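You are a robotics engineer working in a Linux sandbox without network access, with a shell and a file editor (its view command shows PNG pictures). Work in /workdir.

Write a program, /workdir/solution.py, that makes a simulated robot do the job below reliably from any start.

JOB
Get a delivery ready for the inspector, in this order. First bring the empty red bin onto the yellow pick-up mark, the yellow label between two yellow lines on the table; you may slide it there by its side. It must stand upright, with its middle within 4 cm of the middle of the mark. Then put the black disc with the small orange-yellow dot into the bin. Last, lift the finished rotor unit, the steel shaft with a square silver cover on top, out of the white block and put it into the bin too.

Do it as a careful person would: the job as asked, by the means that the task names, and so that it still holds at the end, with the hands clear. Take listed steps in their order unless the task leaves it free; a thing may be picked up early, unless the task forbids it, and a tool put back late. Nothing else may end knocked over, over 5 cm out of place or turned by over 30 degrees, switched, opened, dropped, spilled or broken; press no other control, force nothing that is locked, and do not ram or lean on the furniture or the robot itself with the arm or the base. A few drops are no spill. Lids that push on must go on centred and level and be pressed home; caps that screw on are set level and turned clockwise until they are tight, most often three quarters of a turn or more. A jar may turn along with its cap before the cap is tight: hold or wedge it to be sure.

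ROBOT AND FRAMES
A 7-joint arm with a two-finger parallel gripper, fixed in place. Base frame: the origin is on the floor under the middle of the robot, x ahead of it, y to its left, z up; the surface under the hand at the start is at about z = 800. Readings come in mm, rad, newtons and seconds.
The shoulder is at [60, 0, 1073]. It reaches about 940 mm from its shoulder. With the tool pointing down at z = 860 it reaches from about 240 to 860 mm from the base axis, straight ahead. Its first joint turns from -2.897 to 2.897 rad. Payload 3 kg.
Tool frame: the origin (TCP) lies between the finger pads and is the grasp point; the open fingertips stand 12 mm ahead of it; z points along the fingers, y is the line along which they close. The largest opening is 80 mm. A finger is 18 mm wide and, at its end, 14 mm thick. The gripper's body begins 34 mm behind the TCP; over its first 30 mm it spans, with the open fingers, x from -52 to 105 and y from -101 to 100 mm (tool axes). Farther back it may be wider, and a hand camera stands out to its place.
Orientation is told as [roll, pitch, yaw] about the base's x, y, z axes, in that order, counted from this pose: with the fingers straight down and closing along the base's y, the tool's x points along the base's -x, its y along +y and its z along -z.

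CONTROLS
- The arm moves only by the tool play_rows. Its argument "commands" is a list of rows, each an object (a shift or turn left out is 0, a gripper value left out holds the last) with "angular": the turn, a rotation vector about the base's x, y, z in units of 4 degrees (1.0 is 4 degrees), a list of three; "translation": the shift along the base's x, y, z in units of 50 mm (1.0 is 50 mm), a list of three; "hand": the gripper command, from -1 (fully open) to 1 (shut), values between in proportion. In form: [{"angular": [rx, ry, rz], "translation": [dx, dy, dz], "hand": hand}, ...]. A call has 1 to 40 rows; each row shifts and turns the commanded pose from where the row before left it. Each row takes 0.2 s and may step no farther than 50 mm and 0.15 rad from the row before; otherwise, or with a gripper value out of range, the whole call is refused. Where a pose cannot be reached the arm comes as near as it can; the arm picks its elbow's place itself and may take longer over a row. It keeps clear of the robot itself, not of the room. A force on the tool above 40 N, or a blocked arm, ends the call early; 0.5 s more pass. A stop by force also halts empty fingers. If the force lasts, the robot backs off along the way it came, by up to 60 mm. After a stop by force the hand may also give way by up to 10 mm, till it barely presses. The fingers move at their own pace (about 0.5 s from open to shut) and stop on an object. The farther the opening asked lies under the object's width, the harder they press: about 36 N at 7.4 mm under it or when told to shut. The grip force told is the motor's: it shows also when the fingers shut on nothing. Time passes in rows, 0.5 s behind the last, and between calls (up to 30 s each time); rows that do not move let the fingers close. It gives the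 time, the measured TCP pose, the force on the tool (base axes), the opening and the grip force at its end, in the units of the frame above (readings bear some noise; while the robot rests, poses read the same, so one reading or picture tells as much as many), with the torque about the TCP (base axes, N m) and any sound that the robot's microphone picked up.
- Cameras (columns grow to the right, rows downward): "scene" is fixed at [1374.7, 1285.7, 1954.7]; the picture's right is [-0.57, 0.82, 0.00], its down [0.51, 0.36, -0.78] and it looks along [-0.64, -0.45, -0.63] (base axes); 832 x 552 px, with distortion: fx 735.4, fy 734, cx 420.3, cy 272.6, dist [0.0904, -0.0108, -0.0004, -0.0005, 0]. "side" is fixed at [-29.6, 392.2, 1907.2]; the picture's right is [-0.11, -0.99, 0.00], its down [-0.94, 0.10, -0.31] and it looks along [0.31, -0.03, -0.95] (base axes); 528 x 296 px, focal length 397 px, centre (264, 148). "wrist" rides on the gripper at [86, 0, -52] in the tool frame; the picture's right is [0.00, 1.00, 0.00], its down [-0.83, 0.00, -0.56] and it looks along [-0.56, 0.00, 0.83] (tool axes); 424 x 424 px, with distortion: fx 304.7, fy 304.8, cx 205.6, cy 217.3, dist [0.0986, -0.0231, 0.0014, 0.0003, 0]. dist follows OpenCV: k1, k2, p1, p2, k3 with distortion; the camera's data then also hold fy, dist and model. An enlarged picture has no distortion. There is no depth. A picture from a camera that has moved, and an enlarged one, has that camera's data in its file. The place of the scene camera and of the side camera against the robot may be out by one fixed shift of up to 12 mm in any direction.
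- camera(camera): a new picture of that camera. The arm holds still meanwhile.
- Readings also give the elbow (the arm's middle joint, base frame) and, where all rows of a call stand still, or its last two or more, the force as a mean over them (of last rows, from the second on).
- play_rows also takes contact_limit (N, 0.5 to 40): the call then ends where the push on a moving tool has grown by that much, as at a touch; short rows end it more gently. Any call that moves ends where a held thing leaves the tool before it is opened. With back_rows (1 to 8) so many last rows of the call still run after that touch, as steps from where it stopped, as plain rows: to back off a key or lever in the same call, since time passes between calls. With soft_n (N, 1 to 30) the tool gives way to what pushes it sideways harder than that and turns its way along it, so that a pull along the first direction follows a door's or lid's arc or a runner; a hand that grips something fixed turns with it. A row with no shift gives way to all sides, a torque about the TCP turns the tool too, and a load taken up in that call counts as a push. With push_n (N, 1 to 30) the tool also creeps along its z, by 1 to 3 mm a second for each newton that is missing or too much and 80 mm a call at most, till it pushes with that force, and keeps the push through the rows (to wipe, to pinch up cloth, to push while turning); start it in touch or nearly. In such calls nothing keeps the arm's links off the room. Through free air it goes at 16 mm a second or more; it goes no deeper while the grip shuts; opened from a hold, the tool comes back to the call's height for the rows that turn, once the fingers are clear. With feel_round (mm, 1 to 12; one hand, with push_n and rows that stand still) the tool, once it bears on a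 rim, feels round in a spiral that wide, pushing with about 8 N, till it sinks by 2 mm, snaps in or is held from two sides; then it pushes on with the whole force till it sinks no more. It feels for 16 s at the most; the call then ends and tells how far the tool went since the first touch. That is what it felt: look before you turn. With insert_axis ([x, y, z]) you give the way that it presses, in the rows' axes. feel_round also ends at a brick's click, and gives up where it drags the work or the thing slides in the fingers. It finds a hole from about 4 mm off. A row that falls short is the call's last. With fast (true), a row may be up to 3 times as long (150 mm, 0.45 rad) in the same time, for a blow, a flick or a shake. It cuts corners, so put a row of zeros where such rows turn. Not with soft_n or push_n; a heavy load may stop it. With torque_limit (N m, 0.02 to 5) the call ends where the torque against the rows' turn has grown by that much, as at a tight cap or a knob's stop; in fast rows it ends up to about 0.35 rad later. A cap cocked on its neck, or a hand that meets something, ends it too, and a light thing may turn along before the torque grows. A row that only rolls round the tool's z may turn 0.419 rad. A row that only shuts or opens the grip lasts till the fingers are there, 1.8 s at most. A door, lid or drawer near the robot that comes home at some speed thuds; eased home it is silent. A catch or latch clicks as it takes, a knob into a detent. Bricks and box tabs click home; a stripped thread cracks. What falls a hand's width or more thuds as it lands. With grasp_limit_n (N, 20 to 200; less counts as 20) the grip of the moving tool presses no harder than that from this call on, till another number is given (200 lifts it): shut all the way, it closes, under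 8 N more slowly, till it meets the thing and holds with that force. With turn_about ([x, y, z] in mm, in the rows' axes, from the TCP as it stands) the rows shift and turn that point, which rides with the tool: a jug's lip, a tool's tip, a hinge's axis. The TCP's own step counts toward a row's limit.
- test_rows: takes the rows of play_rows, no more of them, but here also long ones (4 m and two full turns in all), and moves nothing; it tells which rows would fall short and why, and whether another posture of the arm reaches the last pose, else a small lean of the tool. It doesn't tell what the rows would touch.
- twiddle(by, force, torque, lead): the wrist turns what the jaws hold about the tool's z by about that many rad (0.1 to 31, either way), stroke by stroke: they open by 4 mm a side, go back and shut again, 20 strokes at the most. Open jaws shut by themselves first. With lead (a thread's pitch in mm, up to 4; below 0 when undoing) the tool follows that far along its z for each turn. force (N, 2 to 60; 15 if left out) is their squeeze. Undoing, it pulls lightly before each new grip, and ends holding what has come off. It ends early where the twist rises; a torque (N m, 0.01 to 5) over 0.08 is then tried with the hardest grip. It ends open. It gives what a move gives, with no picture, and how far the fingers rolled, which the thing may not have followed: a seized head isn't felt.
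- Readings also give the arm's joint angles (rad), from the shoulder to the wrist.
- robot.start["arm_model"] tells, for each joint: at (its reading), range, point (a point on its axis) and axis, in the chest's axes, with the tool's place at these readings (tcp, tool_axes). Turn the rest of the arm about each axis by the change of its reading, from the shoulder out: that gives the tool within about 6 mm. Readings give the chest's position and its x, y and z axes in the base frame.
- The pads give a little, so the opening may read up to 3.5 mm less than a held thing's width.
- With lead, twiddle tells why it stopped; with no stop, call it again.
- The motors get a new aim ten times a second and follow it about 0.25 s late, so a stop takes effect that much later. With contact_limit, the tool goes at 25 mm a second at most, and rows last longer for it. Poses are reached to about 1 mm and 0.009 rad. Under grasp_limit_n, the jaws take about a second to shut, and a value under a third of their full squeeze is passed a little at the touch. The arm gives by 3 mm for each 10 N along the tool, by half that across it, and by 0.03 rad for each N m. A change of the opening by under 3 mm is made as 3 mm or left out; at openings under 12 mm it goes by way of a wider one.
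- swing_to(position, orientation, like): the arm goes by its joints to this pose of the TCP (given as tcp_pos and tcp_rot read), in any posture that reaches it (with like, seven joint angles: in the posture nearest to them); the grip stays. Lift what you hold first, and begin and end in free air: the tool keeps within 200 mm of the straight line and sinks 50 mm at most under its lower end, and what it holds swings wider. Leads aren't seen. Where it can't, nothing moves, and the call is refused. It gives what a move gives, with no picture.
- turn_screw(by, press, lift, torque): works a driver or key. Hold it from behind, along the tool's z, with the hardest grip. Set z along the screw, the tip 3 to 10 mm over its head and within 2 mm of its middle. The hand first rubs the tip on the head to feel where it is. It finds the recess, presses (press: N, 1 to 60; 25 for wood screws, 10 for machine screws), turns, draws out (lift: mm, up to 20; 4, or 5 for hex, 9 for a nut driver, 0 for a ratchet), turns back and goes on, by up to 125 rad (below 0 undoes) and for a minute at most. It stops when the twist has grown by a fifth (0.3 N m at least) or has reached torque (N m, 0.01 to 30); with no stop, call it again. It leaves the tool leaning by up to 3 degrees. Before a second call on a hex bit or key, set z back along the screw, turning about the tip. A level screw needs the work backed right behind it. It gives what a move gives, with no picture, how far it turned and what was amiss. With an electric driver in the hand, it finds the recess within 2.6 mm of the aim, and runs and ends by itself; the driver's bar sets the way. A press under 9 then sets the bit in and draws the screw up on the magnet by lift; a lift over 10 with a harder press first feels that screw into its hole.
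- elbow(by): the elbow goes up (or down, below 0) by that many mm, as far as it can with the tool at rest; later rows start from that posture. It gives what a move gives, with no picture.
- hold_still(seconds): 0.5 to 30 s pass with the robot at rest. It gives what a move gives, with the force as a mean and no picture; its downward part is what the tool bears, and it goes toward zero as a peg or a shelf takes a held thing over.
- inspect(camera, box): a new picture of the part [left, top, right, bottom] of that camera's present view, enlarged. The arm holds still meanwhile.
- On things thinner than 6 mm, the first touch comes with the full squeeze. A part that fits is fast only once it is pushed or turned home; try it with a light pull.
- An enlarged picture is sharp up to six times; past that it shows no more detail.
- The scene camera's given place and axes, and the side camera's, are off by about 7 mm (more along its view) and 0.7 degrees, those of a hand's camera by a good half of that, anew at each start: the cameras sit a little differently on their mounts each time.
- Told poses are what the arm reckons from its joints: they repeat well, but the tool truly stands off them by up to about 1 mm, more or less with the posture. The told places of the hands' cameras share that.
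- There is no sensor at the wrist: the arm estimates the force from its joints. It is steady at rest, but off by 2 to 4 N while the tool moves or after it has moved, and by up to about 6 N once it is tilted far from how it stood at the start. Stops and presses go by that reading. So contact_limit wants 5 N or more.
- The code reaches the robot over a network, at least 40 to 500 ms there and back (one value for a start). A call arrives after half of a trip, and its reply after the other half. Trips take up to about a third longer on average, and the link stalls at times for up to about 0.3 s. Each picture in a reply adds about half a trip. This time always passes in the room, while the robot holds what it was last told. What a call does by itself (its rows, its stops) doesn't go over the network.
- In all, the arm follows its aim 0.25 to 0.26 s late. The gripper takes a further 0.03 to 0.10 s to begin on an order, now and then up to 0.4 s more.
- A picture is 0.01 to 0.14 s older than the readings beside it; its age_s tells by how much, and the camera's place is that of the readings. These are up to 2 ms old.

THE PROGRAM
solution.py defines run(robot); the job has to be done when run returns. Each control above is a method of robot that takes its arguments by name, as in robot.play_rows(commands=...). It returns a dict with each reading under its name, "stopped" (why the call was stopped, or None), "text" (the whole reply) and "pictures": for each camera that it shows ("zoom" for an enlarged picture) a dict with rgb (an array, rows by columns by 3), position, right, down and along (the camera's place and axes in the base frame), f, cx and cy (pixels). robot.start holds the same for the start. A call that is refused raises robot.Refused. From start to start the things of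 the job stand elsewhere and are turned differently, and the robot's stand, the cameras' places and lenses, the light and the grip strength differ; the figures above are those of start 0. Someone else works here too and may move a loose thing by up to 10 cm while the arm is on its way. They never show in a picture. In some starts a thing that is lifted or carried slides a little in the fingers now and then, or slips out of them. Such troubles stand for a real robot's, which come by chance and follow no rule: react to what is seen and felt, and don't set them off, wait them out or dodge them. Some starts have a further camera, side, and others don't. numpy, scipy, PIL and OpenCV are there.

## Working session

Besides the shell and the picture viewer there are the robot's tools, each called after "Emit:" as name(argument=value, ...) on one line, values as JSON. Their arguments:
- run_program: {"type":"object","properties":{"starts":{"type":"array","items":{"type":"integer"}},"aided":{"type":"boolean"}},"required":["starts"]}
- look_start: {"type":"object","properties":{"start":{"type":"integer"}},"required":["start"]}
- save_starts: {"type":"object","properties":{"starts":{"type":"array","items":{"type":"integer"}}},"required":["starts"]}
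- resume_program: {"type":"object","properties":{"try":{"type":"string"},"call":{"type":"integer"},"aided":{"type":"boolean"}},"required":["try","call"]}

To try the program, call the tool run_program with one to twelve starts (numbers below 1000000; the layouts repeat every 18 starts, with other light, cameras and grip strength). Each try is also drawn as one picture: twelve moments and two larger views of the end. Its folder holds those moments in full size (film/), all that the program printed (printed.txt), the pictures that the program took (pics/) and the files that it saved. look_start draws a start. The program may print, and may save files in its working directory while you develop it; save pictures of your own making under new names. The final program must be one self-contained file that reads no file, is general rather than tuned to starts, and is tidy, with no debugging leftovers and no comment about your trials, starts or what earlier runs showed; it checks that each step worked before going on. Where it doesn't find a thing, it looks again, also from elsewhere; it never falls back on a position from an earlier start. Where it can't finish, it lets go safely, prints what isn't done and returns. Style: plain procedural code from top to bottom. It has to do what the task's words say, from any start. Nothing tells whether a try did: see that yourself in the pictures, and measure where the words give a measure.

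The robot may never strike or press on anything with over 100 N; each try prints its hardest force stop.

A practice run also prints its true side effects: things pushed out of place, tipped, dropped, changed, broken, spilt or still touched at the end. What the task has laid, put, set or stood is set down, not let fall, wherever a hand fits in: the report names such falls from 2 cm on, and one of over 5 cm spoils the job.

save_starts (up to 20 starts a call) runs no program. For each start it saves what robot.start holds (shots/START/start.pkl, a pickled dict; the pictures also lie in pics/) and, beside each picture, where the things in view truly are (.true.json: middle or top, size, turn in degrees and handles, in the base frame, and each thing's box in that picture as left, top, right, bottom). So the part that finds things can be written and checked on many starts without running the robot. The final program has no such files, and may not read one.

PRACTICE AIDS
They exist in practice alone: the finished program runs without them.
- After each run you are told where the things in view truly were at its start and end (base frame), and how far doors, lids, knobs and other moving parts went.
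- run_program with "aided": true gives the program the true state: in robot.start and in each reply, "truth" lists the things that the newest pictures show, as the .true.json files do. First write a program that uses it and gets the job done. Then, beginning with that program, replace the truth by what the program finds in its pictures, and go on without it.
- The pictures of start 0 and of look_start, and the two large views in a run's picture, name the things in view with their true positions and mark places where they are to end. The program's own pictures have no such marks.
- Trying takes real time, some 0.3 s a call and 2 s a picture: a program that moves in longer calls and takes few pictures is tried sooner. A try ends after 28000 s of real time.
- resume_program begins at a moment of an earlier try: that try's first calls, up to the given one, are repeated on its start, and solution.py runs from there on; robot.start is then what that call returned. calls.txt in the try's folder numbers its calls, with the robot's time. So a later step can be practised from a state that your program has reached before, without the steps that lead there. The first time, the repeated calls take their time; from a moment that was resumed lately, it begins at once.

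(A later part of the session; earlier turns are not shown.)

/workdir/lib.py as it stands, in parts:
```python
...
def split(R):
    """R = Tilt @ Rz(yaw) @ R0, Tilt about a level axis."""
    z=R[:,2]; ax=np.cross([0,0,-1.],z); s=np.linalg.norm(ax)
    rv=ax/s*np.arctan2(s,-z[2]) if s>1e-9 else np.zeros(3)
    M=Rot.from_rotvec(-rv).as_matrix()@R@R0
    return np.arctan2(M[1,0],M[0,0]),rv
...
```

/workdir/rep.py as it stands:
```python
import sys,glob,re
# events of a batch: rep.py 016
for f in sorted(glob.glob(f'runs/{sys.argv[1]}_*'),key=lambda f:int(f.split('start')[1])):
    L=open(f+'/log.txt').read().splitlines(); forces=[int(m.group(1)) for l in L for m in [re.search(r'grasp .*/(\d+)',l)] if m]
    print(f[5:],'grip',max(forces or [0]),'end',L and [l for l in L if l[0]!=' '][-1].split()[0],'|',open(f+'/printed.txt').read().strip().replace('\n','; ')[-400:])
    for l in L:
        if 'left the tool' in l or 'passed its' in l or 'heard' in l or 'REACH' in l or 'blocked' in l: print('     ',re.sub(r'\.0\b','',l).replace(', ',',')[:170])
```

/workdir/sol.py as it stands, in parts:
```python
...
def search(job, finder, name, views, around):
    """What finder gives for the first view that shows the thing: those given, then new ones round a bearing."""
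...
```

View /workdir/v/a.png

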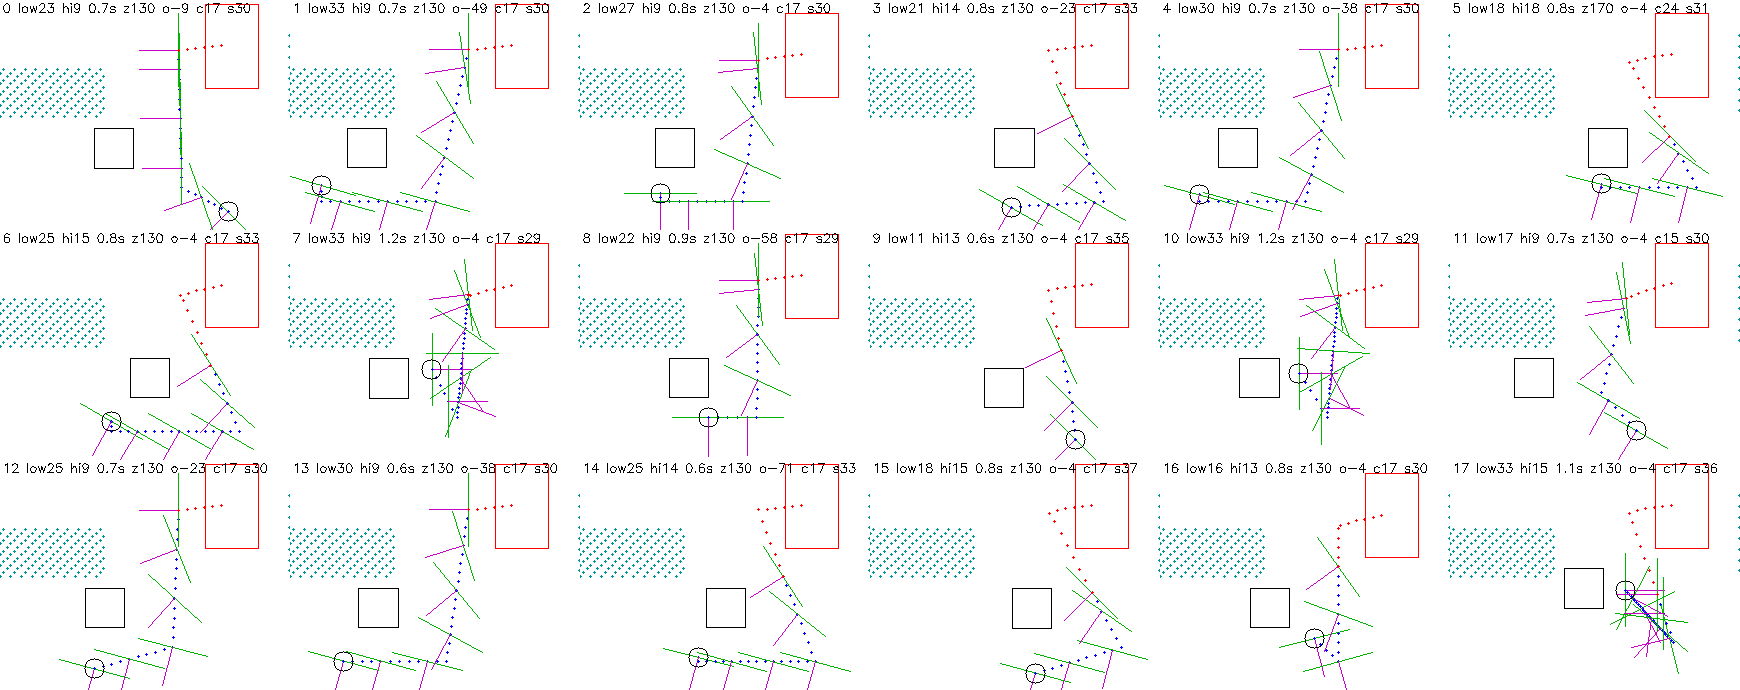

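Emit:
run_program(starts=[25,24,27,29,30,31,33,34,36,37,39,41], aided=true)

```text
start 25: the program ran to its end; ended at 176 s after 76 calls; force stops 0; side effects: none; picture: runs/030_start25/film.png
truly, at the start (base frame, mm): red bin middle [281.0, 450.0, 850.0], turned -28.0 degrees; yellow pick-up mark top [581.0, 638.0, 800.0], turned -45.0 degrees; test disc middle [218.0, 633.0, 806.0], turned -7.0 degrees; pressed rotor unit middle [116.0, 699.0, 886.0], turned -45.0 degrees; back cover of the pressed unit middle [116.0, 699.0, 949.0], turned to 0.0 degrees (shut 0.0, open 360.0); white unit stand middle [116.0, 699.0, 834.0], turned -45.0 degrees
truly, at the end (base frame, mm): red bin middle [564.0, 619.0, 850.0], turned -45.0 degrees; yellow pick-up mark top [581.0, 638.0, 800.0], turned -45.0 degrees; test disc middle [543.0, 638.0, 810.0], turned -141.0 degrees; pressed rotor unit middle [570.0, 596.0, 831.0], turned -175.0 degrees; arbor press ram middle [679.0, 396.0, 1123.0], slid to 0.0 (shut 0.0, open 39.0); arbor press lever middle [715.0, 369.0, 1228.0], turned to -0.0 degrees (shut 0.0, open 90.0); back cover of the pressed unit middle [614.0, 639.0, 846.0], turned to 13.6 degrees (shut 0.0, open 360.0); bench scale middle [433.0, 288.0, 809.0], turned -45.0 degrees
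truly, parts that move: back cover of the pressed unit turns from 0 (shut) to 360 (open) degrees: 0 at the start, 0 to 14.9 on the way, 13.6 at the end; arbor press ram slides from 0 (shut) to 39 (open) mm: 0 at the start, 0 to 0 on the way, 0 at the end; bench scale tare button slides from 0 (shut) to 2 (open) mm: -0 at the start, -0 to -0 on the way, -0 at the end; arbor press lever turns from 0 (shut) to 90 (open) degrees: -0 at the start, -0 to -0 on the way, -0 at the end; red emergency stop slides from 0 (shut) to 8 (open) mm: 0 at the start, 0 to 0 on the way, 0 at the end; press power switch turns from 0 (shut) to 90 (open) degrees: 90 at the start, 90 to 90 on the way, 90 at the end; counter reset button slides from 0 (shut) to 4 (open) mm: -0 at the start, -0 to -0 on the way, -0 at the end; press button slides from 0 (shut) to 4 (open) mm: -0 at the start, -0 to -0 on the way, -0 at the end
Trouble: the disc slipped out of the fingers.
Done: the bin is on the mark, with the disc and the unit in it.

start 24: the program ran to its end; ended at 172 s after 79 calls; force stops 0; side effects: none; picture: runs/030_start24/film.png
truly, at the start (base frame, mm): red bin middle [470.0, 557.0, 850.0], turned -146.0 degrees; yellow pick-up mark top [581.0, 638.0, 800.0], turned -45.0 degrees; test disc middle [56.0, 590.0, 806.0], turned -107.0 degrees; pressed rotor unit middle [217.0, 599.0, 886.0], turned -45.0 degrees; back cover of the pressed unit middle [217.0, 599.0, 949.0], turned to 0.0 degrees (shut 0.0, open 360.0); white unit stand middle [217.0, 599.0, 834.0], turned -45.0 degrees
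truly, at the end (base frame, mm): red bin middle [563.0, 618.0, 850.0], turned 136.0 degrees; yellow pick-up mark top [581.0, 638.0, 800.0], turned -45.0 degrees; test disc middle [542.0, 640.0, 810.0], turned -167.0 degrees; pressed rotor unit middle [567.0, 600.0, 831.0], turned -137.0 degrees; arbor press ram middle [679.0, 396.0, 1123.0], slid to 0.0 (shut 0.0, open 39.0); arbor press lever middle [715.0, 368.0, 1228.0], turned to -0.0 degrees (shut 0.0, open 90.0); back cover of the pressed unit middle [610.0, 643.0, 846.0], turned to 3.5 degrees (shut 0.0, open 360.0); white unit stand middle [217.0, 599.0, 834.0], turned -45.0 degrees
truly, parts that move: back cover of the pressed unit turns from 0 (shut) to 360 (open) degrees: 0 at the start, 0 to 3.5 on the way, 3.5 at the end; arbor press ram slides from 0 (shut) to 39 (open) mm: 0 at the start, 0 to 0 on the way, 0 at the end; arbor press lever turns from 0 (shut) to 90 (open) degrees: -0 at the start, -0 to -0 on the way, -0 at the end; red emergency stop slides from 0 (shut) to 8 (open) mm: 0 at the start, 0 to 0 on the way, 0 at the end; press power switch turns from 0 (shut) to 90 (open) degrees: 90 at the start, 90 to 90 on the way, 90 at the end; counter reset button slides from 0 (shut) to 4 (open) mm: -0 at the start, -0 to -0 on the way, -0 at the end; press button slides from 0 (shut) to 4 (open) mm: -0 at the start, -0 to -0 on the way, -0 at the end; bench scale tare button slides from 0 (shut) to 2 (open) mm: -0 at the start, -0 to -0 on the way, -0 at the end
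Trouble: the fingers missed the bin's wall.
Done: the bin is on the mark, with the disc and the unit in it.

start 27: the program ran to its end; ended at 159 s after 66 calls; force stops 0; side effects: none; picture: runs/030_start27/film.png
truly, at the start (base frame, mm): red bin middle [371.0, 412.0, 850.0], turned -136.0 degrees; yellow pick-up mark top [616.0, 603.0, 800.0], turned -45.0 degrees; test disc middle [240.0, 332.0, 806.0], turned 146.0 degrees; pressed rotor unit middle [201.0, 576.0, 886.0], turned -45.0 degrees; back cover of the pressed unit middle [201.0, 576.0, 949.0], turned to 0.0 degrees (shut 0.0, open 360.0); white unit stand middle [201.0, 576.0, 834.0], turned -45.0 degrees
truly, at the end (base frame, mm): red bin middle [601.0, 584.0, 850.0], turned 135.0 degrees; yellow pick-up mark top [616.0, 603.0, 800.0], turned -45.0 degrees; test disc middle [582.0, 605.0, 810.0], turned 94.0 degrees; pressed rotor unit middle [604.0, 563.0, 831.0], turned -152.0 degrees; arbor press ram middle [714.0, 361.0, 1123.0], slid to 0.0 (shut 0.0, open 39.0); arbor press lever middle [750.0, 333.0, 1228.0], turned to -0.0 degrees (shut 0.0, open 90.0); back cover of the pressed unit middle [648.0, 606.0, 846.0], turned to 7.0 degrees (shut 0.0, open 360.0)
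truly, parts that move: back cover of the pressed unit turns from 0 (shut) to 360 (open) degrees: 0 at the start, -0.1 to 7 on the way, 7 at the end; arbor press ram slides from 0 (shut) to 39 (open) mm: 0 at the start, 0 to 0 on the way, 0 at the end; arbor press lever turns from 0 (shut) to 90 (open) degrees: -0 at the start, -0 to -0 on the way, -0 at the end; bench scale tare button slides from 0 (shut) to 2 (open) mm: -0 at the start, -0 to -0 on the way, -0 at the end; gauge measure button slides from 0 (shut) to 4 (open) mm: -0 at the start, -0 to -0 on the way, -0 at the end; red emergency stop slides from 0 (shut) to 8 (open) mm: 0 at the start, 0 to 0 on the way, 0 at the end; press power switch turns from 0 (shut) to 90 (open) degrees: 90 at the start, 90 to 90 on the way, 90 at the end; counter reset button slides from 0 (shut) to 4 (open) mm: -0 at the start, -0 to -0 on the way, -0 at the end
Done: the bin is on the mark, with the disc and the unit in it.

start 29: the program ran to its end; ended at 160 s after 66 calls; force stops 0; side effects: none; picture: runs/030_start29/film.png
truly, at the start (base frame, mm): red bin middle [310.0, 766.0, 850.0], turned -123.0 degrees; yellow pick-up mark top [546.0, 673.0, 800.0], turned -45.0 degrees; test disc middle [151.0, 459.0, 806.0], turned -71.0 degrees; pressed rotor unit middle [51.0, 765.0, 886.0], turned -45.0 degrees; back cover of the pressed unit middle [51.0, 765.0, 949.0], turned to 0.0 degrees (shut 0.0, open 360.0); bench scale middle [368.0, 354.0, 809.0], turned -45.0 degrees
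truly, at the end (base frame, mm): red bin middle [525.0, 651.0, 850.0], turned 135.0 degrees; yellow pick-up mark top [546.0, 673.0, 800.0], turned -45.0 degrees; test disc middle [513.0, 680.0, 810.0], turned -131.0 degrees; pressed rotor unit middle [532.0, 629.0, 831.0], turned -122.0 degrees; arbor press ram middle [643.0, 431.0, 1123.0], slid to 0.0 (shut 0.0, open 39.0); arbor press lever middle [680.0, 404.0, 1228.0], turned to -0.0 degrees (shut 0.0, open 90.0); back cover of the pressed unit middle [576.0, 673.0, 846.0], turned to -0.0 degrees (shut 0.0, open 360.0); bench scale middle [368.0, 354.0, 809.0], turned -45.0 degrees
truly, parts that move: back cover of the pressed unit turns from 0 (shut) to 360 (open) degrees: 0 at the start, -1.7 to 0.9 on the way, -0 at the end; red emergency stop slides from 0 (shut) to 8 (open) mm: 0 at the start, 0 to 0 on the way, 0 at the end; arbor press ram slides from 0 (shut) to 39 (open) mm: 0 at the start, 0 to 0 on the way, 0 at the end; press power switch turns from 0 (shut) to 90 (open) degrees: 90 at the start, 90 to 90 on the way, 90 at the end; counter reset button slides from 0 (shut) to 4 (open) mm: -0 at the start, -0 to -0 on the way, -0 at the end; arbor press lever turns from 0 (shut) to 90 (open) degrees: -0 at the start, -0 to -0 on the way, -0 at the end; bench scale tare button slides from 0 (shut) to 2 (open) mm: -0 at the start, -0 to -0 on the way, -0 at the end; press button slides from 0 (shut) to 4 (open) mm: -0 at the start, -0 to -0 on the way, -0 at the end
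Done: the bin is on the mark, with the disc and the unit in it.

start 30: the program ran to its end; ended at 173 s after 69 calls; force stops 0; side effects: none; picture: runs/030_start30/film.png
truly, at the start (base frame, mm): red bin middle [467.0, 560.0, 850.0], turned 51.0 degrees; yellow pick-up mark top [581.0, 567.0, 800.0], turned -45.0 degrees; test disc middle [-13.0, 518.0, 806.0], turned -49.0 degrees; pressed rotor unit middle [128.0, 617.0, 886.0], turned -45.0 degrees; back cover of the pressed unit middle [128.0, 617.0, 949.0], turned to 0.0 degrees (shut 0.0, open 360.0); white unit stand middle [128.0, 617.0, 834.0], turned -45.0 degrees
truly, at the end (base frame, mm): red bin middle [582.0, 568.0, 850.0], turned 136.0 degrees; yellow pick-up mark top [581.0, 567.0, 800.0], turned -45.0 degrees; test disc middle [561.0, 592.0, 810.0], turned -123.0 degrees; pressed rotor unit middle [587.0, 550.0, 831.0], turned -146.0 degrees; arbor press ram middle [679.0, 326.0, 1123.0], slid to 0.0 (shut 0.0, open 39.0); arbor press lever middle [715.0, 298.0, 1228.0], turned to -0.0 degrees (shut 0.0, open 90.0); back cover of the pressed unit middle [630.0, 593.0, 846.0], turned to 5.5 degrees (shut 0.0, open 360.0)
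truly, parts that move: back cover of the pressed unit turns from 0 (shut) to 360 (open) degrees: 0 at the start, 0 to 5.6 on the way, 5.5 at the end; arbor press ram slides from 0 (shut) to 39 (open) mm: 0 at the start, 0 to 0 on the way, 0 at the end; arbor press lever turns from 0 (shut) to 90 (open) degrees: -0 at the start, -0 to -0 on the way, -0 at the end; red emergency stop slides from 0 (shut) to 8 (open) mm: 0 at the start, 0 to 0 on the way, 0 at the end; press power switch turns from 0 (shut) to 90 (open) degrees: 90 at the start, 90 to 90 on the way, 90 at the end; counter reset button slides from 0 (shut) to 4 (open) mm: -0 at the start, -0 to -0 on the way, -0 at the end; press button slides from 0 (shut) to 4 (open) mm: -0 at the start, -0 to -0 on the way, -0 at the end; back button slides from 0 (shut) to 4 (open) mm: -0 at the start, -0 to -0 on the way, -0 at the end
Done: the bin is on the mark, with the disc and the unit in it.

start 31: the program ran to its end; ended at 168 s after 69 calls; force stops 0; side effects: none; picture: runs/030_start31/film.png
truly, at the start (base frame, mm): red bin middle [794.0, 172.0, 850.0], turned 2.0 degrees; yellow pick-up mark top [812.0, 40.0, 800.0], turned -90.0 degrees; test disc middle [379.0, 540.0, 806.0], turned -109.0 degrees; pressed rotor unit middle [527.0, 442.0, 886.0], turned -90.0 degrees; arbor press ram middle [710.0, -200.0, 1123.0], slid to 0.0 (shut 0.0, open 39.0); arbor press lever middle [716.0, -245.0, 1228.0], turned to -0.0 degrees (shut 0.0, open 90.0); bench scale middle [460.0, -73.0, 809.0], turned -90.0 degrees; bench scale tare button middle [374.0, -128.0, 819.0], slid to -0.0 (shut 0.0, open 2.0)
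truly, at the end (base frame, mm): red bin middle [810.0, 40.0, 850.0], turned 91.0 degrees; yellow pick-up mark top [812.0, 40.0, 800.0], turned -90.0 degrees; test disc middle [814.0, 72.0, 810.0], turned 177.0 degrees; pressed rotor unit middle [801.0, 24.0, 831.0], turned 144.0 degrees; arbor press ram middle [710.0, -200.0, 1123.0], slid to 0.0 (shut 0.0, open 39.0); arbor press lever middle [716.0, -245.0, 1228.0], turned to -0.0 degrees (shut 0.0, open 90.0); back cover of the pressed unit middle [862.0, 24.0, 846.0], turned to 12.1 degrees (shut 0.0, open 360.0); bench scale middle [460.0, -73.0, 809.0], turned -90.0 degrees
truly, parts that move: arbor press ram slides from 0 (shut) to 39 (open) mm: 0 at the start, 0 to 0 on the way, 0 at the end; arbor press lever turns from 0 (shut) to 90 (open) degrees: -0 at the start, -0 to -0 on the way, -0 at the end; bench scale tare button slides from 0 (shut) to 2 (open) mm: -0 at the start, -0 to -0 on the way, -0 at the end; back cover of the pressed unit turns from 0 (shut) to 360 (open) degrees: 0 at the start, 0 to 12.1 on the way, 12.1 at the end; red emergency stop slides from 0 (shut) to 8 (open) mm: 0 at the start, 0 to 0 on the way, 0 at the end; press power switch turns from 0 (shut) to 90 (open) degrees: 90 at the start, 90 to 90 on the way, 90 at the end; counter reset button slides from 0 (shut) to 4 (open) mm: -0 at the start, -0 to -0 on the way, -0 at the end; press button slides from 0 (shut) to 4 (open) mm: -0 at the start, -0 to -0 on the way, -0 at the end
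Done: the bin is on the mark, with the disc and the unit in it.

start 33: the program ran to its end; ended at 184 s after 84 calls; force stops 0; side effects: none; picture: runs/030_start33/film.png
truly, at the start (base frame, mm): red bin middle [355.0, 321.0, 850.0], turned -57.0 degrees; yellow pick-up mark top [511.0, 638.0, 800.0], turned -45.0 degrees; test disc middle [49.0, 440.0, 806.0], turned 35.0 degrees; pressed rotor unit middle [170.0, 575.0, 886.0], turned -45.0 degrees; back cover of the pressed unit middle [170.0, 575.0, 949.0], turned to 0.0 degrees (shut 0.0, open 360.0); arbor press ram middle [608.0, 396.0, 1123.0], slid to 0.0 (shut 0.0, open 39.0); white unit stand middle [170.0, 575.0, 834.0], turned -45.0 degrees; arbor press lever middle [644.0, 368.0, 1228.0], turned to -0.0 degrees (shut 0.0, open 90.0)
truly, at the end (base frame, mm): red bin middle [513.0, 639.0, 850.0], turned -46.0 degrees; yellow pick-up mark top [511.0, 638.0, 800.0], turned -45.0 degrees; test disc middle [496.0, 662.0, 810.0], turned -45.0 degrees; pressed rotor unit middle [519.0, 617.0, 831.0], turned -137.0 degrees; arbor press ram middle [608.0, 396.0, 1123.0], slid to 0.0 (shut 0.0, open 39.0); arbor press lever middle [644.0, 368.0, 1228.0], turned to -0.0 degrees (shut 0.0, open 90.0); back cover of the pressed unit middle [563.0, 660.0, 846.0], turned to 3.4 degrees (shut 0.0, open 360.0); white unit stand middle [170.0, 575.0, 834.0], turned -45.0 degrees
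truly, parts that move: back cover of the pressed unit turns from 0 (shut) to 360 (open) degrees: 0 at the start, 0 to 3.5 on the way, 3.4 at the end; arbor press ram slides from 0 (shut) to 39 (open) mm: 0 at the start, 0 to 0 on the way, 0 at the end; arbor press lever turns from 0 (shut) to 90 (open) degrees: -0 at the start, -0 to -0 on the way, -0 at the end; bench scale tare button slides from 0 (shut) to 2 (open) mm: -0 at the start, -0 to -0 on the way, -0 at the end; gauge measure button slides from 0 (shut) to 4 (open) mm: -0 at the start, -0 to -0 on the way, -0 at the end; red emergency stop slides from 0 (shut) to 8 (open) mm: 0 at the start, 0 to 0 on the way, 0 at the end; press power switch turns from 0 (shut) to 90 (open) degrees: 90 at the start, 90 to 90 on the way, 90 at the end; counter reset button slides from 0 (shut) to 4 (open) mm: -0 at the start, -0 to -0 on the way, -0 at the end
Trouble: the disc slipped out of the fingers.
Done: the bin is on the mark, with the disc and the unit in it.

start 34: the program ran to its end; ended at 150 s after 67 calls; force stops 0; side effects: none; picture: runs/030_start34/film.png
truly, at the start (base frame, mm): red bin middle [496.0, 614.0, 850.0], turned 125.0 degrees; yellow pick-up mark top [581.0, 638.0, 800.0], turned -45.0 degrees; test disc middle [166.0, 530.0, 806.0], turned -63.0 degrees; pressed rotor unit middle [138.0, 678.0, 886.0], turned -45.0 degrees; back cover of the pressed unit middle [138.0, 678.0, 949.0], turned to 0.0 degrees (shut 0.0, open 360.0)
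truly, at the end (base frame, mm): red bin middle [561.0, 615.0, 850.0], turned 136.0 degrees; yellow pick-up mark top [581.0, 638.0, 800.0], turned -45.0 degrees; test disc middle [546.0, 643.0, 810.0], turned -168.0 degrees; pressed rotor unit middle [565.0, 598.0, 831.0], turned -100.0 degrees; arbor press ram middle [679.0, 396.0, 1123.0], slid to 0.0 (shut 0.0, open 39.0); arbor press lever middle [715.0, 369.0, 1228.0], turned to -0.0 degrees (shut 0.0, open 90.0); back cover of the pressed unit middle [607.0, 642.0, 846.0], turned to -5.6 degrees (shut 0.0, open 360.0); bench scale middle [455.0, 267.0, 809.0], turned -45.0 degrees
truly, parts that move: back cover of the pressed unit turns from 0 (shut) to 360 (open) degrees: 0 at the start, -6.4 to 0.3 on the way, -5.6 at the end; arbor press ram slides from 0 (shut) to 39 (open) mm: 0 at the start, 0 to 0 on the way, 0 at the end; arbor press lever turns from 0 (shut) to 90 (open) degrees: -0 at the start, -0 to -0 on the way, -0 at the end; red emergency stop slides from 0 (shut) to 8 (open) mm: 0 at the start, 0 to 0 on the way, 0 at the end; bench scale tare button slides from 0 (shut) to 2 (open) mm: -0 at the start, -0 to -0 on the way, -0 at the end; press power switch turns from 0 (shut) to 90 (open) degrees: 90 at the start, 90 to 90 on the way, 90 at the end; counter reset button slides from 0 (shut) to 4 (open) mm: -0 at the start, -0 to -0 on the way, -0 at the end; back button slides from 0 (shut) to 4 (open) mm: -0 at the start, -0 to -0 on the way, -0 at the end
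Done: the bin is on the mark, with the disc and the unit in it.

start 36: the program ran to its end; ended at 148 s after 64 calls; force stops 0; side effects: none; picture: runs/030_start36/film.png
truly, at the start (base frame, mm): red bin middle [327.0, 630.0, 850.0], turned -42.0 degrees; yellow pick-up mark top [546.0, 603.0, 800.0], turned -45.0 degrees; test disc middle [211.0, 284.0, 806.0], turned 129.0 degrees; pressed rotor unit middle [110.0, 635.0, 886.0], turned -45.0 degrees; back cover of the pressed unit middle [110.0, 635.0, 949.0], turned to 0.0 degrees (shut 0.0, open 360.0); white unit stand middle [110.0, 635.0, 834.0], turned -45.0 degrees; red emergency stop middle [155.0, 785.0, 858.0], slid to 0.0 (shut 0.0, open 8.0); press power switch middle [89.0, 796.0, 844.0], turned to 90.0 degrees (shut 0.0, open 90.0); counter reset button middle [51.0, 829.0, 839.0], slid to -0.0 (shut 0.0, open 4.0); press button middle [15.0, 864.0, 839.0], slid to -0.0 (shut 0.0, open 4.0)
truly, at the end (base frame, mm): red bin middle [549.0, 603.0, 850.0], turned -45.0 degrees; yellow pick-up mark top [546.0, 603.0, 800.0], turned -45.0 degrees; test disc middle [532.0, 626.0, 810.0], turned 85.0 degrees; pressed rotor unit middle [553.0, 583.0, 831.0], turned -129.0 degrees; arbor press ram middle [643.0, 361.0, 1123.0], slid to 0.0 (shut 0.0, open 39.0); arbor press lever middle [680.0, 333.0, 1228.0], turned to -0.0 degrees (shut 0.0, open 90.0); back cover of the pressed unit middle [597.0, 626.0, 846.0], turned to 1.6 degrees (shut 0.0, open 360.0)
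truly, parts that move: back cover of the pressed unit turns from 0 (shut) to 360 (open) degrees: 0 at the start, -0.1 to 1.6 on the way, 1.6 at the end; red emergency stop slides from 0 (shut) to 8 (open) mm: 0 at the start, 0 to 0 on the way, 0 at the end; press power switch turns from 0 (shut) to 90 (open) degrees: 90 at the start, 90 to 90 on the way, 90 at the end; counter reset button slides from 0 (shut) to 4 (open) mm: -0 at the start, -0 to -0 on the way, -0 at the end; press button slides from 0 (shut) to 4 (open) mm: -0 at the start, -0 to -0 on the way, -0 at the end; arbor press ram slides from 0 (shut) to 39 (open) mm: 0 at the start, 0 to 0 on the way, 0 at the end; arbor press lever turns from 0 (shut) to 90 (open) degrees: -0 at the start, -0 to -0 on the way, -0 at the end; back button slides from 0 (shut) to 4 (open) mm: -0 at the start, -0 to -0 on the way, -0 at the end
Done: the bin is on the mark, with the disc and the unit in it.

start 37: the program ran to its end; ended at 175 s after 77 calls; force stops 0; side effects: none; picture: runs/030_start37/film.png
truly, at the start (base frame, mm): red bin middle [676.0, 140.0, 850.0], turned -6.0 degrees; yellow pick-up mark top [812.0, -10.0, 800.0], turned -90.0 degrees; test disc middle [422.0, 553.0, 806.0], turned 146.0 degrees; pressed rotor unit middle [527.0, 424.0, 886.0], turned -90.0 degrees; back cover of the pressed unit middle [527.0, 424.0, 949.0], turned to 0.0 degrees (shut 0.0, open 360.0); white unit stand middle [527.0, 424.0, 834.0], turned -90.0 degrees; press power switch middle [626.0, 450.0, 844.0], turned to 90.0 degrees (shut 0.0, open 90.0)
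truly, at the end (base frame, mm): red bin middle [810.0, -14.0, 850.0], turned -90.0 degrees; yellow pick-up mark top [812.0, -10.0, 800.0], turned -90.0 degrees; test disc middle [813.0, 15.0, 810.0], turned 71.0 degrees; pressed rotor unit middle [797.0, -32.0, 831.0], turned -157.0 degrees; arbor press ram middle [710.0, -250.0, 1123.0], slid to 0.0 (shut 0.0, open 39.0); arbor press lever middle [716.0, -295.0, 1228.0], turned to -0.0 degrees (shut 0.0, open 90.0); back cover of the pressed unit middle [858.0, -33.0, 846.0], turned to -2.7 degrees (shut 0.0, open 360.0); bench scale middle [460.0, -91.0, 809.0], turned -90.0 degrees
truly, parts that move: back cover of the pressed unit turns from 0 (shut) to 360 (open) degrees: 0 at the start, -3.8 to 3.3 on the way, -2.7 at the end; press power switch turns from 0 (shut) to 90 (open) degrees: 90 at the start, 90 to 90 on the way, 90 at the end; arbor press ram slides from 0 (shut) to 39 (open) mm: 0 at the start, 0 to 0 on the way, 0 at the end; arbor press lever turns from 0 (shut) to 90 (open) degrees: -0 at the start, -0 to -0 on the way, -0 at the end; red emergency stop slides from 0 (shut) to 8 (open) mm: 0 at the start, 0 to 0 on the way, 0 at the end; counter reset button slides from 0 (shut) to 4 (open) mm: -0 at the start, -0 to -0 on the way, -0 at the end; bench scale tare button slides from 0 (shut) to 2 (open) mm: -0 at the start, -0 to -0 on the way, -0 at the end; back button slides from 0 (shut) to 4 (open) mm: -0 at the start, -0 to -0 on the way, -0 at the end
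Trouble: the fingers met something above the bin's wall.
Done: the bin is on the mark, with the disc and the unit in it.

start 39: the program ran to its end; ended at 152 s after 69 calls; force stops 0; side effects: none; picture: runs/030_start39/film.png
truly, at the start (base frame, mm): red bin middle [313.0, 281.0, 850.0], turned 178.0 degrees; yellow pick-up mark top [581.0, 567.0, 800.0], turned -45.0 degrees; test disc middle [83.0, 429.0, 806.0], turned -173.0 degrees; pressed rotor unit middle [206.0, 539.0, 886.0], turned -45.0 degrees; back cover of the pressed unit middle [206.0, 539.0, 949.0], turned to 0.0 degrees (shut 0.0, open 360.0); white unit stand middle [206.0, 539.0, 834.0], turned -45.0 degrees; arbor press ram middle [679.0, 326.0, 1123.0], slid to 0.0 (shut 0.0, open 39.0); arbor press lever middle [715.0, 298.0, 1228.0], turned to -0.0 degrees (shut 0.0, open 90.0)
truly, at the end (base frame, mm): red bin middle [578.0, 564.0, 850.0], turned 135.0 degrees; yellow pick-up mark top [581.0, 567.0, 800.0], turned -45.0 degrees; test disc middle [558.0, 585.0, 810.0], turned 127.0 degrees; pressed rotor unit middle [580.0, 545.0, 831.0], turned -131.0 degrees; arbor press ram middle [679.0, 326.0, 1123.0], slid to 0.0 (shut 0.0, open 39.0); arbor press lever middle [715.0, 298.0, 1228.0], turned to -0.0 degrees (shut 0.0, open 90.0); back cover of the pressed unit middle [623.0, 589.0, 846.0], turned to 2.2 degrees (shut 0.0, open 360.0); white unit stand middle [208.0, 537.0, 834.0], turned -45.0 degrees
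truly, parts that move: back cover of the pressed unit turns from 0 (shut) to 360 (open) degrees: 0 at the start, 0 to 5.1 on the way, 2.2 at the end; arbor press ram slides from 0 (shut) to 39 (open) mm: 0 at the start, 0 to 0 on the way, 0 at the end; arbor press lever turns from 0 (shut) to 90 (open) degrees: -0 at the start, -0 to -0 on the way, -0 at the end; red emergency stop slides from 0 (shut) to 8 (open) mm: 0 at the start, 0 to 0 on the way, 0 at the end; press power switch turns from 0 (shut) to 90 (open) degrees: 90 at the start, 90 to 90 on the way, 90 at the end; counter reset button slides from 0 (shut) to 4 (open) mm: -0 at the start, -0 to -0 on the way, -0 at the end; press button slides from 0 (shut) to 4 (open) mm: -0 at the start, -0 to -0 on the way, -0 at the end; back button slides from 0 (shut) to 4 (open) mm: -0 at the start, -0 to -0 on the way, -0 at the end
Done: the bin is on the mark, with the disc and the unit in it.

start 41: the program ran to its end; ended at 226 s after 94 calls; force stops 0; side effects: none; picture: runs/030_start41/film.png
truly, at the start (base frame, mm): red bin middle [475.0, 412.0, 850.0], turned 11.0 degrees; yellow pick-up mark top [616.0, 603.0, 800.0], turned -45.0 degrees; test disc middle [187.0, 492.0, 806.0], turned 134.0 degrees; pressed rotor unit middle [268.0, 548.0, 886.0], turned -45.0 degrees; back cover of the pressed unit middle [268.0, 548.0, 949.0], turned to 0.0 degrees (shut 0.0, open 360.0); arbor press ram middle [714.0, 361.0, 1123.0], slid to 0.0 (shut 0.0, open 39.0); arbor press lever middle [750.0, 333.0, 1228.0], turned to -0.0 degrees (shut 0.0, open 90.0); bench scale middle [585.0, 137.0, 809.0], turned -45.0 degrees
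truly, at the end (base frame, mm): red bin middle [598.0, 587.0, 850.0], turned -45.0 degrees; yellow pick-up mark top [616.0, 603.0, 800.0], turned -45.0 degrees; test disc middle [580.0, 607.0, 810.0], turned 90.0 degrees; pressed rotor unit middle [602.0, 567.0, 831.0], turned -163.0 degrees; arbor press ram middle [714.0, 361.0, 1123.0], slid to 0.0 (shut 0.0, open 39.0); arbor press lever middle [750.0, 333.0, 1228.0], turned to -0.0 degrees (shut 0.0, open 90.0); back cover of the pressed unit middle [645.0, 611.0, 846.0], turned to 10.1 degrees (shut 0.0, open 360.0); white unit stand middle [273.0, 542.0, 834.0], turned -45.0 degrees
truly, parts that move: back cover of the pressed unit turns from 0 (shut) to 360 (open) degrees: 0 at the start, 0 to 10.1 on the way, 10.1 at the end; arbor press ram slides from 0 (shut) to 39 (open) mm: 0 at the start, 0 to 0 on the way, 0 at the end; arbor press lever turns from 0 (shut) to 90 (open) degrees: -0 at the start, -0 to -0 on the way, -0 at the end; red emergency stop slides from 0 (shut) to 8 (open) mm: 0 at the start, 0 to 0 on the way, 0 at the end; bench scale tare button slides from 0 (shut) to 2 (open) mm: -0 at the start, -0 to -0 on the way, -0 at the end; gauge measure button slides from 0 (shut) to 4 (open) mm: -0 at the start, -0 to -0 on the way, -0 at the end; gauge probe slides from 0 (shut) to 60 (open) mm: -0 at the start, -0 to -0 on the way, -0 at the end; balancer lid turns from 0 (shut) to 95 (open) degrees: -0 at the start, -0 to -0 on the way, -0 at the end
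Trouble: the disc slipped out of the fingers.
Trouble: the fingers missed the disc.
Done: the bin is on the mark, with the disc and the unit in it.
```

```bash
cd /workdir && rm -rf src_bak3 && cp -r src src_bak3
python - <<'E'
import glob,re,ast
import numpy as np
n=0
for f in sorted(glob.glob('runs/0[12][0-9]*/log.txt')+glob.glob('runs/03*/log.txt')):
    L=open(f).read().splitlines(); last=None; cur=None; held=False; placed=False; ev=[]
    for l in L:
        if l[0]!=' ':
            cur=l
            if 'bring_bin>grasp' in l or 'bring_bin>release' in l: held='grasp' in l
            if 'put_disc' in l or 'put_unit' in l: placed=True
        elif 'TRUE red bin' in l:
            p=np.array(ast.literal_eval(re.search(r'\[.*?\]',l).group()))
            if last is not None and np.linalg.norm((p-last)[:2])>8 and not held and 'release' not in cur: ev.append(('PLACED ' if placed else '')+' '.join(cur.split()[:2]).replace('next_step>','')+' %.0f'%np.linalg.norm((p-last)[:2]))
            last=p
    n+=placed
    if ev: print(f[5:-8],ev)
print(n)
E
```

```text
013_start0 ['23.1 bring_bin 57', '26.0 bring_bin 30']
014_start5 ['29.2 bring_bin 59']
016_start2 ['20.9 bring_bin 60', '22.5 bring_bin>feel_to 26']
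021_start1 ['34.0 bring_bin 62', '37.0 bring_bin>feel_to 15', 'PLACED 191.4 put_unit>lay_unit 63']
021_start13 ['35.3 bring_bin 61']
021_start4 ['16.6 bring_bin 50', '19.3 bring_bin>feel_to 44']
028_start20 ['16.6 bring_bin 61', '19.4 bring_bin>feel_to 10']
029_start26 ['23.5 bring_bin 61', '26.2 bring_bin>feel_to 24']
029_start32 ['29.6 bring_bin 57']
030_start24 ['28.8 bring_bin 61', '31.7 bring_bin>feel_to 30']
030_start37 ['23.8 bring_bin 60', '26.6 bring_bin>feel_to 31']
40
```

```bash
cd /workdir && python lg.py 021_start1 170 215 | cut -c1-200; ls runs | grep 021; cat lg.py; python rep.py 030 | grep -v "^030" | cut -c1-150
```

```text
171.4 lift 13 p[525,330,1009] F[-0.8,0.7,-1.4] g49.9/0
172.9 lift 3 p[526,346,948] F[-1.9,0.3,0] g49.9/0
175.7 lift>pinch_cover>feel_to 10 p[526,391,948] F[-1.1,-0.7,-1.6] g49.9/0
178 lift>pinch_cover>grasp 1 p[525,391,947] F[-1.3,-1.8,-3.1] g24/34 | unit [527,423,887] -90 2
180.5 lift 8 p[526,392,1027] F[-1.6,1.4,-14.5] g24/34 | unit [527,425,967] -90 0
183.1 lift 8 p[526,360,1047] F[-1.4,1.4,-11.7] g23.8/34 | unit [527,339,981] -90 47
DROP
191.4 lay_unit 1 p[775,99,1035] F[-0.6,-0.7,0.9] g0/27 | bin [815,-74,850] -83 0 | disc [858,21,830] -4 77 | unit [659,143,827] -32 77
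195.1 Lbin>travel 14 p[686,-8,1176] F[1.4,0.9,-0.6] g80/0 CAM
199.3 bring_bin>travel 12 p[700,-88,1015] F[-1.2,1.8,0] g44/0 CAM
201.3 bring_bin 3 p[701,-87,925] F[-0.5,0.6,0.4] g44/0
204.2 bring_bin>feel_to 10 p[699,-86,875] F[1.7,0.2,2.7] g44/0
205.9 bring_bin>grasp 1 p[700,-86,875] F[2.3,1,4.7] g3.8/34 | bin [815,-75,850] -83 0
207 bring_bin 1 p[700,-86,875] F[1.6,2.3,5.5] g3.8/34
209.2 bring_bin 7 p[697,-11,875] F[-1.8,3.6,2.7] g3.8/34 | bin [812,-12,850] -90 0 | disc [848,118,805] -17 177
210.3 bring_bin>feel_to 1 p[697,-11,875] F[-0.7,2.6,2.6] g3.8/34
212.7 bring_bin>release 7 p[696,-11,874] F[1,0.8,0] g43.5/0
021_start1
021_start11
021_start13
021_start3
021_start4
import sys,glob,re
# compact log: lg.py RUN t0 t1
f=glob.glob(f'runs/{sys.argv[1]}')[0]; t0=float(sys.argv[2]) if len(sys.argv)>2 else 0; t1=float(sys.argv[3]) if len(sys.argv)>3 else 1e9; t=0; out=[]
for l in open(f+'/log.txt'):
    if not l.startswith(' '): t=float(l.split()[0])
    if t0<=t<=t1:
        l=re.sub(r'\.0\b','',l.strip()).replace(', ',',').replace('look_at_bin>','').replace('look_from>','').replace('pressed rotor ','').replace('test ','').replace('red ','').replace('lift_unit_from_block','lift').replace('next_step>','').replace('put_disc>','').replace('put_unit>','').replace('look_down_on>','').replace('carry_disc_into_bin','carry').replace('locate_','L')
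        if l.startswith('TRUE'): out[-1:]=[(out[-1] if out else '')+' |'+l[4:]]
        elif ' camera ' in l: out[-1:]=[(out[-1] if out else '')+' CAM']
        else: out.append(l)
print('\n'.join(l[:190] for l in out if not (('travel' in l or 'rise' in l) and '|' not in l and 'row' not in l and 'CAM' not in l)))
      62.8 next_step>put_disc 40 p[348,632,842] F[0.1,2.4,-0.6] g0/13 q-0.2 row 28: the held thing left the tool; the commande  
      71.7 next_step>put_disc 40 p[63,433,842] F[-1.9,-1,-1.5] g0/25 q0.4 row 6: the held thing left the tool; the commanded  
      69.9 next_step>put_disc 40 p[264,393,844] F[0.3,1.1,-0.7] g0/18 q-0 row 10: the held thing left the tool; the commande  
```

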